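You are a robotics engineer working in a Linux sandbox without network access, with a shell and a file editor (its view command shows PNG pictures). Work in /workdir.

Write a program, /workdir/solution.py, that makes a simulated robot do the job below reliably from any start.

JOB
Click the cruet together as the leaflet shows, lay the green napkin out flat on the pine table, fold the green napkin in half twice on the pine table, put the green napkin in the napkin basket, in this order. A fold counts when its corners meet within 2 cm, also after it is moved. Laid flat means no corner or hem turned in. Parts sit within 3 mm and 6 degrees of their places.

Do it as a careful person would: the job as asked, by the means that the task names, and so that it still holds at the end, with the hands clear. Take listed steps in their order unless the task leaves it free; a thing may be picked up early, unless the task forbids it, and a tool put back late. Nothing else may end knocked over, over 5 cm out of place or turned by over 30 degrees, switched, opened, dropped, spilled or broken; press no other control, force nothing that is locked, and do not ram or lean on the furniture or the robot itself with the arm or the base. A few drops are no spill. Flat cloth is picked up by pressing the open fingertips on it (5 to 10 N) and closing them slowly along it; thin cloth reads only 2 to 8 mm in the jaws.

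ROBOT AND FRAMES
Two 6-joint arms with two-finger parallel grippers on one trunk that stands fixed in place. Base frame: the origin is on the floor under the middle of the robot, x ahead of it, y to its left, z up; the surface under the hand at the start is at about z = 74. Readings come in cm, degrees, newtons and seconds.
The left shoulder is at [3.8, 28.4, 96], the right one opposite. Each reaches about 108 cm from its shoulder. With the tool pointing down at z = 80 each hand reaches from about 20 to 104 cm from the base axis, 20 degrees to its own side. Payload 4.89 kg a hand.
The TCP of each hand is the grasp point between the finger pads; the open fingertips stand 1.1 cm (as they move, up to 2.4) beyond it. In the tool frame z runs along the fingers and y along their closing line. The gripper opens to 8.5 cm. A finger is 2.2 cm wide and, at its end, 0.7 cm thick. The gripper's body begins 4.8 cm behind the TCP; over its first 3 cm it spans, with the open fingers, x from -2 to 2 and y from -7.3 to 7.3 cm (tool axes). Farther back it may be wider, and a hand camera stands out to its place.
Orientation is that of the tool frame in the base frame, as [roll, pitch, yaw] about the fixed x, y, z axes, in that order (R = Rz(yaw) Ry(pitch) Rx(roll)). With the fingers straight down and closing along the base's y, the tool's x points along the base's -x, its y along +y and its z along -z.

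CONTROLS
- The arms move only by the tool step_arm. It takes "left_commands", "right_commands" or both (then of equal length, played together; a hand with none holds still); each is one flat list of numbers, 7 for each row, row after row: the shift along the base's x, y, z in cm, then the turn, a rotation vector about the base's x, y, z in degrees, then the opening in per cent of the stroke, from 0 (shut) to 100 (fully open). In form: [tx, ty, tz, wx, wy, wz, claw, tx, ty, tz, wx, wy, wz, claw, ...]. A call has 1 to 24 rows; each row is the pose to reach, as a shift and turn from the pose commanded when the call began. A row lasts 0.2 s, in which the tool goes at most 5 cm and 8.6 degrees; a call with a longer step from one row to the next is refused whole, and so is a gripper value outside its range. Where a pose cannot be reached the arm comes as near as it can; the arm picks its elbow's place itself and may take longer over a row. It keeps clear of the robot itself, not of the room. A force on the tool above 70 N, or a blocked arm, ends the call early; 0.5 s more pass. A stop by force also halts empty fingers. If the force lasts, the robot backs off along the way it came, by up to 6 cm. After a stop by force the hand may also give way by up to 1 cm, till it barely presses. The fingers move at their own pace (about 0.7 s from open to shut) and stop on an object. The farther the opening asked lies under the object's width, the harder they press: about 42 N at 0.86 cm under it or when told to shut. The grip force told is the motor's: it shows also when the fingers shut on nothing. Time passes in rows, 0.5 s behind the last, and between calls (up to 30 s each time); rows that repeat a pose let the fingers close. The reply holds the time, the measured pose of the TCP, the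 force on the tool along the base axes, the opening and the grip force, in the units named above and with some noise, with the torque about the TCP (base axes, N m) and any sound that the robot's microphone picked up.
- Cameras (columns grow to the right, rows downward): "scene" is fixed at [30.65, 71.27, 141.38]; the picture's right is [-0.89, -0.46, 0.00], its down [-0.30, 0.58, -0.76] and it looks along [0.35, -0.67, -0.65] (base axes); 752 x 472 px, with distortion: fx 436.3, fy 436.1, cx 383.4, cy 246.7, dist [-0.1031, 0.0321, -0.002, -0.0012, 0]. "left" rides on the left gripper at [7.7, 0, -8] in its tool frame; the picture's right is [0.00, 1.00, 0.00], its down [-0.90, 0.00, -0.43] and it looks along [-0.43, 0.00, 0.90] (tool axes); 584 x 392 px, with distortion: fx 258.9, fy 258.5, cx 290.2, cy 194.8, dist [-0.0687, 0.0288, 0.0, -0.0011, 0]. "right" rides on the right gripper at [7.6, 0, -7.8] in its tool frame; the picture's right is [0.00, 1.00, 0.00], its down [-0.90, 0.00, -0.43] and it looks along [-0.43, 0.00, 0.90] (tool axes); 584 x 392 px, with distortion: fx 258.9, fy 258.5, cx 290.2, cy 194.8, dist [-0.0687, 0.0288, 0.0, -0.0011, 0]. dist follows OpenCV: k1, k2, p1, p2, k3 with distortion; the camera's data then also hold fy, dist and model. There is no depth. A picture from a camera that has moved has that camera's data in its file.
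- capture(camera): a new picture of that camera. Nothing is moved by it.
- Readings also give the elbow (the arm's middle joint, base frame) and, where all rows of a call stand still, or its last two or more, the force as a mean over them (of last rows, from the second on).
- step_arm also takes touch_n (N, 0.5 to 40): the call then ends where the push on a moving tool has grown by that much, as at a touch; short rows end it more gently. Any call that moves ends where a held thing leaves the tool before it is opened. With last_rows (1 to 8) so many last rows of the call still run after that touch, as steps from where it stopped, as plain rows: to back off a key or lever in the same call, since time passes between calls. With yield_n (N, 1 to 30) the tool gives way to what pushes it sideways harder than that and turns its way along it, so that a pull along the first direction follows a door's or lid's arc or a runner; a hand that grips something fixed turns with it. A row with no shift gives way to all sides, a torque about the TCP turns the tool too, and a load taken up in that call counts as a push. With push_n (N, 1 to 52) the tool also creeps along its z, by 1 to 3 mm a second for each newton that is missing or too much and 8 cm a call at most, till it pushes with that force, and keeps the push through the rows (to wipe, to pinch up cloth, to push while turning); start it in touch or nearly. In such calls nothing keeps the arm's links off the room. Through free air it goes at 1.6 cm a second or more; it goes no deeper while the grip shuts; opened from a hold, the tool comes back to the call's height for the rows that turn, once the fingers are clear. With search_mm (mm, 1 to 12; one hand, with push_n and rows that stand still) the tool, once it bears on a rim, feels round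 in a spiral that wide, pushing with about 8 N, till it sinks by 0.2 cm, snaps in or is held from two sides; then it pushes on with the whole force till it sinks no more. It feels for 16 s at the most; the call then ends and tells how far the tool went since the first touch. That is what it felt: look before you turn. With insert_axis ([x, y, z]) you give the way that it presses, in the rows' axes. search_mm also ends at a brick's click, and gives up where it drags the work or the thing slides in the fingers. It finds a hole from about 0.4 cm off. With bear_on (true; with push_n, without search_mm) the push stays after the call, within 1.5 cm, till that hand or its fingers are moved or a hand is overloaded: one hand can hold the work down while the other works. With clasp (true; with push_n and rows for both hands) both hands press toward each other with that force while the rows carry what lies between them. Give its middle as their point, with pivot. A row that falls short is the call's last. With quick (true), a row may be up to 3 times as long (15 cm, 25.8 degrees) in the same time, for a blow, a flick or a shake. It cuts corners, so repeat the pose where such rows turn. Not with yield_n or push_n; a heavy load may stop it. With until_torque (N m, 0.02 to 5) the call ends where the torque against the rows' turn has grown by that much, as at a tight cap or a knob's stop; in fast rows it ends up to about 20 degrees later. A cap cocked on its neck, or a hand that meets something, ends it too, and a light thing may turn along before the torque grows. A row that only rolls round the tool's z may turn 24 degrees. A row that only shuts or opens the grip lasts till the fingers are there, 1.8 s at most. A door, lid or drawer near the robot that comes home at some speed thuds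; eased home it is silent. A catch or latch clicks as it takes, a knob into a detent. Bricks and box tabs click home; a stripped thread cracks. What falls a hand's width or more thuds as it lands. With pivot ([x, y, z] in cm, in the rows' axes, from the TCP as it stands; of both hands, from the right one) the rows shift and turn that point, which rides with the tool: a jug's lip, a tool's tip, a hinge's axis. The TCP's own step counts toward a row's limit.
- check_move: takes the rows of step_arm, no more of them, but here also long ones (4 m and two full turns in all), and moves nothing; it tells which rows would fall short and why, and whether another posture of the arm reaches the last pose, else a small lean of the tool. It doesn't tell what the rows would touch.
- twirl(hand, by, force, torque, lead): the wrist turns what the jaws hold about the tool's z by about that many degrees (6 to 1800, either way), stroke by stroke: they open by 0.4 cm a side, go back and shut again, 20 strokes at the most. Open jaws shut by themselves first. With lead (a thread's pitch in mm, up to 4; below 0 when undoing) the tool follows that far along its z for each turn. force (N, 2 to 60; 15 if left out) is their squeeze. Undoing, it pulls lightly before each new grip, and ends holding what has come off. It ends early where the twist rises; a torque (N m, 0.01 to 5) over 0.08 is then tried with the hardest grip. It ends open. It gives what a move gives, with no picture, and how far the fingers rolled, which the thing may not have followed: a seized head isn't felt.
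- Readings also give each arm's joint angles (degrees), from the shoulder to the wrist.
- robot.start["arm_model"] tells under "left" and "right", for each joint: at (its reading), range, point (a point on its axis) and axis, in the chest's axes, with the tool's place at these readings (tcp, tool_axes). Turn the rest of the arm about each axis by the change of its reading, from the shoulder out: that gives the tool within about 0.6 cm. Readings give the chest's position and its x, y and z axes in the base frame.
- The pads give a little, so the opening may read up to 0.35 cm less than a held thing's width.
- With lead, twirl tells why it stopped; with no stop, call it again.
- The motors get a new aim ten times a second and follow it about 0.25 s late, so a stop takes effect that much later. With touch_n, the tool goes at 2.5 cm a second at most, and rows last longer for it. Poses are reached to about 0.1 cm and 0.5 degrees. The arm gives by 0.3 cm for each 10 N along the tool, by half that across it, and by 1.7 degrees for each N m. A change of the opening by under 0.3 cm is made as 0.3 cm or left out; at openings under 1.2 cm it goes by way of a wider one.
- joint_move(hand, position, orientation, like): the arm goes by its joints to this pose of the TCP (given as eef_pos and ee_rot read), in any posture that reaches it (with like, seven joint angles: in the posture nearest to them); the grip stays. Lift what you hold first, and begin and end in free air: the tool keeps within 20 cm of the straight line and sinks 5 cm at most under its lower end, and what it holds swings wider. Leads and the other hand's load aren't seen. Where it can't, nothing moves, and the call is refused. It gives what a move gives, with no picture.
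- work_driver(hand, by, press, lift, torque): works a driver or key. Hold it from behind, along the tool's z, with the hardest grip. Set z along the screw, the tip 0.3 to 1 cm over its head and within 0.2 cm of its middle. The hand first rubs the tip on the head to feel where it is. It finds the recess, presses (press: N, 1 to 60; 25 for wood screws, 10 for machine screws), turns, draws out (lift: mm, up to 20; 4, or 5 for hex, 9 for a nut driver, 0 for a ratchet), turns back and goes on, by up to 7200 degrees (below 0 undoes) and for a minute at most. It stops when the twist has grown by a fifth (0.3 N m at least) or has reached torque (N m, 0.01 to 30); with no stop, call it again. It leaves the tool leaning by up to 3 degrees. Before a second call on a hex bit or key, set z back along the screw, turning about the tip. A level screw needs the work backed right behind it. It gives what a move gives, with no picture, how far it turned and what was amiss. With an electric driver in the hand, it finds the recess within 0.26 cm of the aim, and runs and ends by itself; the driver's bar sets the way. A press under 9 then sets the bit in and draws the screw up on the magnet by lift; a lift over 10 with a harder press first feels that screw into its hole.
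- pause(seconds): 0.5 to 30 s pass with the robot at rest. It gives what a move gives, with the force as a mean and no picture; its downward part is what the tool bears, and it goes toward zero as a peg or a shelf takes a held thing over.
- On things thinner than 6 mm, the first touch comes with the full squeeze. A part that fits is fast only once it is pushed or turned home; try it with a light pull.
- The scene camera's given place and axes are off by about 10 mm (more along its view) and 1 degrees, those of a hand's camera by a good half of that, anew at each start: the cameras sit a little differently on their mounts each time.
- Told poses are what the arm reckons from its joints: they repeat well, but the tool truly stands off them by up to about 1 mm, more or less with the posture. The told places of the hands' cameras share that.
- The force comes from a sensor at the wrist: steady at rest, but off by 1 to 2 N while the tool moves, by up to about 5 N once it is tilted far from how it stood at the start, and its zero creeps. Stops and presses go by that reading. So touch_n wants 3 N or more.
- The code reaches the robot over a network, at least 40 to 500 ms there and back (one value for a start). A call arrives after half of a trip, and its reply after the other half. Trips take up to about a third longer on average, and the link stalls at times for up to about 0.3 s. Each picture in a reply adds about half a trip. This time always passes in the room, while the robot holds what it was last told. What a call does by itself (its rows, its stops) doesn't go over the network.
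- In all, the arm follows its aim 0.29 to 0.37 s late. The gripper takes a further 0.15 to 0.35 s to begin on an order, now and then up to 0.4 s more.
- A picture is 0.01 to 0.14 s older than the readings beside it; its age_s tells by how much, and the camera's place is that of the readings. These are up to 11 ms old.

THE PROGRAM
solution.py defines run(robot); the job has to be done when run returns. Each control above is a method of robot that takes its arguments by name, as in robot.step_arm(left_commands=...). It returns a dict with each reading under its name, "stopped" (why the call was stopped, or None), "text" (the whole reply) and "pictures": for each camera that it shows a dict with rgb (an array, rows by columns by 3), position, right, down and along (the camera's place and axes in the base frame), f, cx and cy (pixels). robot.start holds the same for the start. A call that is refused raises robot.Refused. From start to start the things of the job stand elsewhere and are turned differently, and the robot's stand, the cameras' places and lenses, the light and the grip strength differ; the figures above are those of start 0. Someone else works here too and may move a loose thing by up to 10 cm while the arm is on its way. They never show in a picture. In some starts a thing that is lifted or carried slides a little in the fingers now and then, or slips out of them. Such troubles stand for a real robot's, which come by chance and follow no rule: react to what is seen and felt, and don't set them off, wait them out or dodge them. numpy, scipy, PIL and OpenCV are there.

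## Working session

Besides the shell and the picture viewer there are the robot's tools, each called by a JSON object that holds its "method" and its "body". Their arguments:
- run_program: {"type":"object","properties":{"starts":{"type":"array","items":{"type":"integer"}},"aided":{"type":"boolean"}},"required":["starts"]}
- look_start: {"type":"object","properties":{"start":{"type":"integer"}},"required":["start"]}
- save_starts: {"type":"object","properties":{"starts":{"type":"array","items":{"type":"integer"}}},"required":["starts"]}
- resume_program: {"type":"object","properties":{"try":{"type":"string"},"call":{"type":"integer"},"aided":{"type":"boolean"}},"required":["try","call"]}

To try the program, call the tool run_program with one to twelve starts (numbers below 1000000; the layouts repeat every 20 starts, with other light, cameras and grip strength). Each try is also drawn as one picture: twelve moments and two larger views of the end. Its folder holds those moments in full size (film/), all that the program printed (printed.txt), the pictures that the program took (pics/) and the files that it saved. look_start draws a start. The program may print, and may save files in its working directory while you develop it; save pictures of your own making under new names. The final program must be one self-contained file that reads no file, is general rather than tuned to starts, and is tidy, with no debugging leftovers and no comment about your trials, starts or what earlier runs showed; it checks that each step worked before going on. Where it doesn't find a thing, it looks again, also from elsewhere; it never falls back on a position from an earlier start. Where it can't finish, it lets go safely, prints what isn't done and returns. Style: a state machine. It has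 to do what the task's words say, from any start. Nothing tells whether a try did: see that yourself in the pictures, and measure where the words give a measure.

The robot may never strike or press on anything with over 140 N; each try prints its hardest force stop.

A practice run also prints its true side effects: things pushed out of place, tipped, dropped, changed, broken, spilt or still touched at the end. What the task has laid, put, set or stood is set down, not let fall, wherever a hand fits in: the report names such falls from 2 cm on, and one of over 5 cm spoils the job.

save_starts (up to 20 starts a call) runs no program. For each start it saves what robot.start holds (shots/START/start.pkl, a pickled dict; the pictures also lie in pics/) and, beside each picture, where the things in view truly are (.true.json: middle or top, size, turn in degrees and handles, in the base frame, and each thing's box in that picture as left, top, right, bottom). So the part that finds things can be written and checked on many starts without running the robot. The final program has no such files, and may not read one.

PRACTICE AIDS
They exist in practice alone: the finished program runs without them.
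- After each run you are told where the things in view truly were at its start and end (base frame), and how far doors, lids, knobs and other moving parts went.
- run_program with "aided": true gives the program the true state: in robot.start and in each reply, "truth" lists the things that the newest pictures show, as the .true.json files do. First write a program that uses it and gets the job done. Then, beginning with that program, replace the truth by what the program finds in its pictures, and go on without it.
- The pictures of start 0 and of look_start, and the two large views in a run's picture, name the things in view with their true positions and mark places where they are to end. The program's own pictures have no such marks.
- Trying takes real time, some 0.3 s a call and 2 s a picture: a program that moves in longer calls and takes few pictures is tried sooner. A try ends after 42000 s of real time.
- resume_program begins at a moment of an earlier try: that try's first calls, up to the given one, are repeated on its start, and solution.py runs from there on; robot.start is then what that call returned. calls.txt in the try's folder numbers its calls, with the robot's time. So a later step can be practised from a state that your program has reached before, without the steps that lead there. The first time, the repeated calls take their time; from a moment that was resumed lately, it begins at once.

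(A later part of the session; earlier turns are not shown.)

```bash
cd /workdir; grep -v "^box" runs/024_start3/log.txt | cut -c1-185 | head -90
```

```text
#2 t=305.2 l [56.25, 11.9, 108.11] F[0.6, -0.3, 0.2] w8.53 g0.0 r [56.25, -12.17, 108.17] F[-0.7, 0.0, 0.6] w8.47 g0.0   
   pic 3 left
   pic 4 right
NAP seen [[3.1, -10.9, 0.1], [6.7, 18.4, 0.1], [35.7, 14.3, 0.3], [32.4, -14.2, 0.1]] top 1.0 open 1.0 d [28.7, 29.3, 29.5, 29.5, 41.2, 41.5] lane [36.5, -0.65]
FLAT? 0.96 [29.23, 29.2] sides [28.84, 28.71, 28.4, 28.85] off [0.32, 0.23, 0.69, 0.5]
LYING [0.95, 0.94, 0.78, 0.97] 74.0
[np.int64(2)]
STATE fold_once
#5 t=311.6 l [58.26, 21.46, 87.99] F[0.0, 0.0, 0.0] w5.05 g0.2 r [53.4, -18.51, 88.1] F[-0.1, -0.4, 0.7] w4.99 g0.2   
#6 t=313.5 l [57.41, 14.49, 81.02] F[0.0, 0.0, 0.3] w5.05 g0.0 r [54.23, -11.55, 81.03] F[-0.5, 0.1, 0.8] w4.99 g0.1   
#7 t=316.1 l [57.39, 14.48, 76.78] F[0.1, -0.2, 0.3] w5.05 g0.0 r [54.33, -11.52, 76.85] F[-0.4, -0.9, 1.1] w4.99 g0.0 touch_n  
#8 t=317.6 l [57.4, 14.49, 76.25] F[-0.6, 0.1, 4.1] w5.05 g1.2 r [54.31, -11.54, 76.46] F[-0.6, -0.4, 1.6] w4.99 g0.1 push_n  
#9 t=326.9 l [57.45, 14.45, 76.55] F[-1.9, 1.0, 9.1] w0.61 g2.7 r [54.34, -11.54, 76.63] F[-1.2, -1.1, 6.7] w0.49 g2.1 push_n  
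STAGE1 {'left': (0.61, 2.7), 'right': (0.49, 2.1)}
#10 t=328.5 l [57.49, 14.45, 76.55] F[1.0, -1.1, 6.2] w0.2 g29.9 r [54.31, -11.54, 76.62] F[-2.0, -0.6, 5.5] w0.2 g29.7   
#11 t=329.9 l [57.42, 14.5, 77.2] F[0.4, -0.1, -0.3] w0.2 g29.5 r [54.22, -11.56, 77.33] F[-0.4, -0.2, 0.3] w0.2 g30.0   
PINCH {'left': 0.2, 'right': 0.2} [29.5, 30.0]
#12 t=335.4 l [40.85, 9.43, 93.39] F[0.1, 0.3, 0.2] w0.2 g29.0 r [67.16, 9.24, 93.36] F[-1.0, -0.5, 1.1] w0.2 g29.6   
   pic 13 scene
   pic 14 left
   pic 15 right
NAP hanging [[32.4, 9.0, 3.8], [3.2, 10.9, 4.1], [3.0, 11.3, 4.2], [31.9, 9.3, 4.1]] top 18.7 open 0.11 d [0.5, 0.7, 28.7, 29.0, 29.3, 29.5] lane [36.5, -0.65]
#16 t=340.5 l [40.83, -13.59, 77.36] F[0.0, 0.1, 0.1] w0.2 g28.5 r [67.17, -13.79, 77.41] F[-0.7, -0.1, 1.4] w0.2 g30.7   
#17 t=342.4 l [40.83, -13.6, 77.36] F[0.1, 0.4, 0.0] w2.0 g0.0 r [67.17, -13.77, 77.36] F[-0.5, -0.9, 1.3] w2.0 g0.1   
#18 t=344.4 l [40.76, -15.59, 85.36] F[-0.1, 0.0, -0.2] w2.0 g0.2 r [67.16, -15.79, 85.34] F[-1.0, -0.4, 0.4] w2.0 g0.1   
#19 t=347.5 l [56.17, 11.37, 108.2] F[0.0, -0.4, -0.3] w8.53 g0.0 r [56.22, -12.65, 108.24] F[-0.3, -0.6, 1.1] w8.53 g0.1   
   pic 20 left
   pic 21 right
NAP seen [[32.5, -0.7, 0.1], [3.0, -0.4, 0.2], [3.1, -0.2, 0.3], [32.1, -0.1, 0.1]] top 1.5 open 0.51 d [0.2, 0.7, 29.0, 29.1, 29.4, 29.5] lane [36.5, -0.65]
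FOLDED? [29.36, 14.49] [29.64, 14.87] 0.98
STATE fold_again
#22 t=352.5 l [53.73, 4.6, 88.05] F[0.0, -0.2, 0.6] w5.05 g0.1 r [53.95, -20.96, 88.12] F[-0.2, 0.0, 1.5] w4.99 g0.0   
#23 t=354.4 l [53.82, -2.21, 81.22] F[-0.2, 0.2, 0.0] w5.05 g0.1 r [53.89, -14.14, 81.2] F[-0.7, -0.6, 1.2] w4.99 g0.0   
#24 t=357.0 l [53.79, -2.21, 77.0] F[0.2, 0.0, 0.4] w5.05 g0.0 r [53.89, -14.16, 76.96] F[-1.0, -0.6, 1.1] w4.99 g0.0 touch_n  
#25 t=358.5 l [53.8, -2.29, 76.37] F[-0.2, 0.7, 2.5] w5.05 g0.1 r [53.91, -14.15, 76.6] F[-0.8, -0.4, 0.2] w4.99 g0.0 push_n  
#26 t=363.1 l [53.85, -2.29, 76.66] F[-0.3, -1.1, 6.8] w0.55 g1.9 r [53.95, -14.09, 76.68] F[-1.3, -0.6, 6.4] w0.61 g1.3 push_n  
STAGE1 {'left': (0.55, 1.9), 'right': (0.61, 1.3)}
#27 t=364.8 l [53.86, -2.32, 76.66] F[-0.8, 0.6, 7.1] w0.2 g29.8 r [54.0, -14.08, 76.67] F[0.0, -0.7, 4.9] w0.17 g28.6   
#28 t=366.2 l [53.83, -2.3, 77.3] F[0.2, 0.0, -0.4] w0.2 g29.8 r [53.91, -14.09, 77.34] F[-1.0, -0.4, -0.2] w0.17 g29.0   
PINCH {'left': 0.2, 'right': 0.17} [29.8, 29.0]
   pic 29 scene
   pic 30 left
   pic 31 right
NAP gathered [[31.8, -1.7, 0.1], [3.6, -0.7, 0.1], [5.1, -0.3, 0.1], [30.1, -0.6, 0.2]] top 2.5 open 0.47 d [1.6, 2.0, 25.0, 26.5, 26.7, 28.2] lane [36.5, -0.65]
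#32 t=372.6 l [32.98, 5.25, 81.47] F[0.2, -0.1, 0.0] w0.2 g29.3 r [33.04, -6.56, 81.51] F[-1.0, -1.2, 0.5] w0.17 g29.3   
   pic 33 scene
   pic 34 left
   pic 35 right
NAP hanging [[-4.3, -9.3, -15.0], [-7.7, -6.7, -14.3], [-3.9, 8.2, -6.4], [-4.1, 6.7, -8.0]] top 6.7 open 0.15 d [2.2, 4.3, 15.2, 17.3, 17.5, 19.5] lane [36.5, -0.65]
#36 t=375.4 l [50.52, 5.25, 79.01] F[0.3, -0.9, -0.4] w0.2 g29.9 r [50.56, -6.59, 79.05] F[-1.3, -0.2, 0.2] w0.17 g29.5   
#37 t=377.0 l [55.53, 5.25, 77.69] F[0.1, -0.3, 0.6] w0.2 g29.7 r [55.51, -6.6, 77.7] F[-1.5, -0.1, 0.7] w0.17 g28.8   
   pic 38 scene
   pic 39 left
   pic 40 right
NAP laid [[0.9, -15.0, 0.1], [1.5, -8.2, 0.1], [7.2, 7.4, 0.2], [7.0, 7.7, 0.1]] top 3.0 open 0.35 d [0.4, 6.8, 16.6, 16.8, 23.3, 23.5] lane [36.5, -0.65]
#41 t=379.7 l [55.48, 5.25, 77.71] F[-0.1, 0.2, -0.1] w2.52 g0.1 r [55.51, -6.59, 77.72] F[-1.8, -0.2, 0.9] w2.49 g0.1   
#42 t=381.6 l [55.46, 5.27, 85.7] F[0.1, -0.5, -0.2] w2.52 g0.1 r [55.53, -6.58, 85.73] F[-1.3, -1.3, 0.3] w2.49 g0.1   
#43 t=385.4 l [56.18, 11.39, 108.18] F[0.0, -0.2, -0.2] w8.47 g0.1 r [56.23, -12.69, 108.28] F[-0.9, -0.3, 0.9] w8.53 g0.1   
   pic 44 left
   pic 45 right
NAP seen [[0.7, -15.1, 0.1], [1.3, -8.3, 0.1], [7.1, 7.5, 0.2], [6.9, 7.7, 0.1]] top 3.0 open 0.37 d [0.3, 6.8, 16.8, 17.0, 23.5, 23.6] lane [36.5, -0.6]
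FOLDED? [21.35, 15.56] [24.43, 18.08] 0.68
STATE stow
#46 t=390.1 l [57.35, 11.85, 88.77] F[0.3, -0.2, 0.2] w4.47 g0.0 r [54.0, -21.36, 88.79] F[-0.1, -0.6, 1.1] w4.52 g0.2   
#47 t=392.0 l [56.59, 4.93, 81.75] F[0.1, -0.3, 0.0] w4.47 g0.0 r [54.68, -14.31, 81.8] F[-1.0, -0.2, 1.4] w4.52 g0.0   
#48 t=394.6 l [56.63, 4.9, 77.56] F[0.1, -0.3, 0.4] w4.47 g0.0 r [54.7, -14.34, 77.57] F[-0.2, -0.5, 1.3] w4.52 g0.1 touch_n  
#49 t=396.1 l [56.53, 4.9, 76.9] F[0.5, -0.1, 0.2] w4.47 g0.0 r [54.68, -14.34, 77.26] F[-0.3, -0.1, 1.0] w4.52 g0.0 push_n  
#50 t=399.9 l [56.6, 4.89, 76.54] F[1.5, 0.8, 7.1] w0.67 g6.0 r [54.65, -14.38, 76.55] F[1.3, -0.9, 5.6] w0.52 g0.1 push_n  
STAGE1 {'left': (0.67, 6.0), 'right': (0.52, 0.1)}
#51 t=405.7 l [56.6, 4.88, 76.54] F[1.5, 0.8, 7.2] w0.67 g6.6 r [54.59, -14.38, 76.47] F[0.4, -0.5, 4.8] w0.0 g22.2   
#52 t=407.8 l [56.52, 4.88, 77.19] F[0.0, -0.4, 0.1] w0.2 g29.5 r [54.56, -14.4, 77.19] F[-0.3, -0.4, 0.9] w0.0 g21.9   
PINCH {'left': 0.2, 'right': 0.0} [29.5, 21.9]
#53 t=410.5 r [54.59, -14.36, 79.54] F[-0.5, -0.5, 0.6] w5.63 g0.1   
#54 t=412.3 r [54.62, -14.36, 77.35] F[-0.2, -0.4, 1.5] w5.63 g0.0 touch_n  
#55 t=413.7 r [54.63, -14.37, 77.09] F[-1.0, -0.6, 1.3] w5.63 g0.0 push_n  
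#56 t=418.0 r [54.67, -14.35, 76.58] F[1.8, -0.8, 5.4] w0.64 g0.4 push_n  
STAGE1 {'right': (0.64, 0.4)}
#57 t=419.6 r [54.58, -14.36, 76.49] F[0.7, -0.8, 4.5] w0.0 g24.1   
#58 t=421.0 r [54.42, -14.37, 77.13] F[-0.5, -0.5, 0.9] w0.0 g23.7   
PINCH {'right': 0.0} [23.7]
#59 t=423.6 r [54.69, -14.32, 79.33] F[-0.6, -0.2, 0.4] w6.67 g0.0   
#60 t=425.5 r [54.72, -14.31, 77.1] F[-0.9, 0.3, 1.2] w6.67 g0.1 touch_n  
#61 t=427.0 r [54.64, -14.33, 76.83] F[0.1, -0.7, 1.3] w6.67 g0.1 push_n  
#62 t=430.2 r [54.68, -14.34, 76.55] F[0.3, 0.6, 5.6] w0.55 g0.0 push_n  
STAGE1 {'right': (0.55, 0.0)}
#63 t=431.5 r [54.62, -14.35, 76.49] F[-0.3, -0.7, 5.4] w0.0 g23.8   
#64 t=432.9 r [54.58, -14.35, 77.25] F[-0.5, -0.6, 0.2] w0.0 g24.3   
PINCH {'right': 0.0} [24.3]
#65 t=435.6 r [54.55, -14.36, 79.07] F[-0.6, -0.2, 0.8] w7.51 g0.0   
#66 t=437.4 l [56.52, 4.87, 77.19] F[0.1, -0.5, 0.2] w2.0 g0.0 r [54.55, -14.36, 79.07] F[-0.5, -0.6, 0.8] w7.51 g0.0   
```

```bash
cd /workdir && ls && ls src tools exp 2>/dev/null; wc -l src/*
```

```text
pics
runs
shots
solution.py
src
start0
tools
v
src:
00_head.py
10_rig.py
20_view.py
30_scene.py
40_cruet.py
50_cloth_vision.py
60_cloth.py
70_napkin.py
90_main.py
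dev_base.py
old_60_cloth.txt
old_70_napkin.txt
x0.py
x1.py
x10.py
x11.py
x12.py
x13.py
x14.py
x15.py
x16.py
x17.py
x18.py
x19.py
x2.py
x3.py
x4.py
x5.py
x6.py
x7.py
x8.py
x9.py
xb.py
xl.py
xr.py

tools:
build.py
cam.py
clothset.py
crop.py
dev.py
ev.sh
ev2.py
ev3.py
flat.py
mock.py
mock2.py
mont.py
pin.py
pin2.py
prep.py
seq.py
shots.py
t10.py
t3.py
t4.py
t5.py
t6.py
t7.py
t8.py
t9.py
t_cal.py
t_cal2.py
top.py
tv.py
zoom.py
    59 src/00_head.py
   224 src/10_rig.py
   161 src/20_view.py
   202 src/30_scene.py
   231 src/40_cruet.py
   160 src/50_cloth_vision.py
   162 src/60_cloth.py
   228 src/70_napkin.py
   199 src/90_main.py
   121 src/dev_base.py
   110 src/old_60_cloth.txt
   212 src/old_70_napkin.txt
    35 src/x0.py
    28 src/x1.py
    79 src/x10.py
   113 src/x11.py
    15 src/x12.py
    27 src/x13.py
    26 src/x14.py
    16 src/x15.py
     5 src/x16.py
    58 src/x17.py
    12 src/x18.py
    14 src/x19.py
    33 src/x2.py
    60 src/x3.py
    23 src/x4.py
    25 src/x5.py
    25 src/x6.py
    59 src/x7.py
    20 src/x8.py
    44 src/x9.py
    25 src/xb.py
    13 src/xl.py
    18 src/xr.py
  2842 total
```

```bash
cd /workdir && cat src/60_cloth.py
```

```text
# ---------------------------------------------------------------- hands on cloth

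# still: the way from the point to the finger that stays where it is while the other one closes, or zero.
# tilt: a lean along the closing line, for fingertips that stand on different heights.
Pinch = namedtuple('Pinch', 'point yaw span still tilt', defaults=(4.6, np.zeros(2), np.zeros(2)))


def tips_offset(rot, opening):
    """From the TCP to the middle of the fingertips, at the height of their lowest edge."""
    return tip(opening) * rot[:, 2] - 1.1 * abs(rot[2, 0]) * UP


def reaching(hand, point, yaw, lean=(0.0, 0.0), opening=None, level=False):
    """The pose with the fingertips at a point, leaning away from the shoulder as far as the arm needs.
    With level, it leans for that only so that both fingertips stay equally high."""
    outward = unit(point[:2] - [6.0, 42.0 * SIDE[hand]])
    if level:
        outward = heading(yaw) * np.sign(heading(yaw) @ outward)
    for extra in range(0, 41, 2):
        rot = down(yaw, lean=lean + extra * outward)
        pose = Pose(point - tips_offset(rot, opening or 0.0), rot, opening)
        if reach_margin(hand, pose.pos, rot) > 1.5:
            break
    return pose


def lean_apart(hand, line, yaw):
    """Hands that are close together lean apart, and to their own sides where one stands behind the other."""
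    needed = 12.8 + 0.8 * abs(across(heading(yaw)) @ unit(line))
    behind = np.clip((abs(unit(line)[0]) - 0.8) / 0.15, 0, 1) * np.clip((27 - norm(line)) / 4, 0, 1)
    return -SIDE[hand] * (np.array([0, 12 * behind]) + 4.5 * max(needed - norm(line), 0) * unit(line))


def pinch_poses(pinches, height):
    line = sum(SIDE[h] * p.point for h, p in pinches.items()) * (len(pinches) == 2)
    leans = {h: heading(p.yaw) * (heading(p.yaw) @ lean_apart(h, line, p.yaw)) + p.tilt for h, p in pinches.items()}
    return {h: reaching(h, at(p.point, height), p.yaw, leans[h], p.span, level=True) for h, p in pinches.items()}


class Hands:
    """Pinches cloth with one hand or both, and carries it by the line between them."""

    def __init__(self, rig):
        self.rig = rig
        self.pinches = {}

    def holding(self, least=0.025):
        return [h for h in HANDS if least < self.rig.width(h) < 1.9 and self.rig.grip(h) > 3.5]

    def tips(self, hand):
        pos, rot, opening = self.rig.aim[hand]
        return pos + tips_offset(rot, opening)

    def come_over(self, pinches, floor):
        """Bring the fingertips over their points, the hands closing in from both sides."""
        rig, middle = self.rig, np.mean([p.point for p in pinches.values()], 0)
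        rig.park(*(h for h in HANDS if h not in pinches))
        apart = {h: p._replace(point=p.point + 7 * unit(p.point - middle)) for h, p in pinches.items()}
        high = {h: within_reach(h, pose) for h, pose in pinch_poses(apart, floor + 12).items()}
        return (rig.travel(high, above=floor + 14, hold=0)
                or rig.move({h: [pose] for h, pose in pinch_poses(pinches, floor + 5).items()}, speed=14, hold=1))

    def take(self, pinches, force=7, floor=TABLE):
        """Press the open fingertips on the cloth and close them along it. Returns whether all hands hold it."""
        rig, self.pinches = self.rig, dict(pinches)
        todo = [] if self.come_over(pinches, floor) else list(pinches)
        for _ in range(3):
            if not todo:
                break
            poses = pinch_poses(self.pinches, floor + 0.8)
            rig.move({h: [poses[h]] for h in todo}, speed=2.5, touch_n=8)
            if max(self.tips(h)[2] for h in todo) > floor + 2.6:
                break
            rig.move({h: [Pose()] for h in todo}, hold=2, push_n=force)
            rig.move({h: [Pose(rig.aim[h].pos + at(p.still * (p.span - 0.55) / 2, 0), None, 0.55)]
                      for h, p in self.pinches.items() if h in todo}, jaw_speed=3.0, push_n=force)
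            log('STAGE1', {h: (rig.width(h), rig.grip(h)) for h in todo})  # DEV
            rig.move({h: [Pose(opening=0.0)] for h in todo})
            rig.move({h: [Pose(rig.pos(h) + 0.8 * UP)] for h in todo}, speed=5, hold=2)
            self.regrip([h for h in todo if rig.width(h) > 0.1 and rig.grip(h) < 10])
            log('PINCH', {h: rig.width(h) for h in todo}, [rig.grip(h) for h in todo])  # DEV
            todo = [h for h in todo if h not in self.holding(0.11)]
            if not todo:
                self.find_line()
                return True
            for h in todo:
                p = self.pinches[h]
                self.pinches[h] = p._replace(point=p.point + 0.55 * p.still, span=min(p.span + 1.1, 7.5))
            rig.move({h: [Pose(opening=self.pinches[h].span), pose] for h, pose in pinch_poses(self.pinches, floor + 3).items()
                      if h in todo}, speed=6, hold=2)
        self.let_go(list(pinches))
        return False

    def regrip(self, hands):
        """Close on the gathered ridge anew: only a first touch on something thin comes with the full squeeze."""
        if hands:
            log('REGRIP', {h: (self.rig.width(h), self.rig.grip(h)) for h in hands})  # DEV
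            for opening in (1.4, 0.55, 0.0):
                self.rig.shift(hands, 0.05 * UP, opening, hold=3)

    def find_line(self):
        self.hands = self.holding()
        ends = np.array([self.tips(h) for h in self.hands])
        line = (ends[0] - ends[-1])[:2]
        self.centre, self.height, self.half = ends.mean(0)[:2], ends[0, 2] - TABLE, norm(line) / 2
        self.angle = wrap(bearing(line) - 90) + 90 if self.half else yaw_of(self.rig.aim[self.hands[0]].rot)
        self.turns = {h: wrap(yaw_of(self.rig.aim[h].rot) - self.angle + 90) - 90 for h in self.hands}

    def lead(self, stations, lean=(0.0, 0.0), **options):
        """Move the held line through stations: its middle, its height over the table and its bearing.
        Returns whether it got there with the cloth still in all hands."""
        paths = {h: [] for h in self.hands}
        for centre, height, angle in stations:
            count = 1 + int(abs(angle - self.angle) / 15)
            for share in np.arange(1, count + 1) / count:
                middle, level, turn = (old + share * (np.asarray(new) - old) for old, new in
                                       ((self.centre, centre), (self.height, height), (self.angle, angle)))
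                arm = self.half * heading(turn)
                for h in self.hands:
                    paths[h].append(reaching(h, at(middle + SIDE[h] * arm, TABLE + level), turn + self.turns[h],
                                             lean + lean_apart(h, 2 * arm, turn + self.turns[h])))
            self.centre, self.height, self.angle = np.asarray(centre, float), height, angle
        reason = self.rig.move(paths, **options)
        return self.holding() == self.hands and (not reason or 'touch_n' in options)

    def stretch(self, length):
        """Turn the fingers to close along the held line, and draw it just taut."""
        rig, here = self.rig, [(self.centre, self.height, self.angle)]
        self.turns = dict.fromkeys(HANDS, -90.0)
        if not self.lead(here, hold=2):
            return False
        self.half = max(length / 2, self.half)
        held = self.lead(here, speed=1.5, touch_n=2.5)
        pull = (rig.force('right') - rig.force('left'))[:2] @ heading(self.angle) / 2
        self.half = norm(self.tips('left') - self.tips('right')) / 2 - 0.1 - 0.05 * max(pull, 0)
        log('STRETCH', 2 * self.half, pull)  # DEV
        return held

    def unpinch(self):
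        """Set the fingertips down, open them outward along the line and sweep what was pinched up flat."""
        rig = self.rig
        outward = {h: at(SIDE[h] * heading(self.angle), 0) for h in HANDS}
        rig.move({h: [Pose(rig.aim[h].pos + (TABLE + 0.45 - self.tips(h)[2]) * UP)] for h in HANDS}, speed=6)
        rig.move({h: [Pose()] for h in HANDS}, hold=2, push_n=6)
        spans = {h: min(self.pinches[h].span + 1.0, 7.0) for h in HANDS}
        rig.move({h: [Pose(rig.aim[h].pos + outward[h] * span / 2, None, span)] for h, span in spans.items()},
                 jaw_speed=3.0, hold=1, push_n=6)
        rig.move({h: [reaching(h, at(self.tips(h), TABLE + 0.5), yaw_of(rig.aim[h].rot), opening=span, level=True)]
                  for h, span in spans.items()}, speed=5)
        rig.move({h: [Pose(rig.aim[h].pos + (span + 0.5) * outward[h])] for h, span in spans.items()}, speed=2.5, touch_n=14)
        self.rise(HANDS)

    def let_go(self, hands, opening=2.0, onward=(0.0, 0.0)):
        self.rig.move({h: [Pose(opening=max(opening, self.rig.aim[h].opening))] for h in hands}, hold=2)
        self.rise(hands, onward)

    def rise(self, hands, onward=(0.0, 0.0)):
        rig = self.rig
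        rig.move({h: [Pose(rig.pos(h) + at(onward, 1.0)), within_reach(h, rig.aim[h]._replace(pos=rig.pos(h) + at(onward, 8)))]
                  for h in hands}, speed=10)
```

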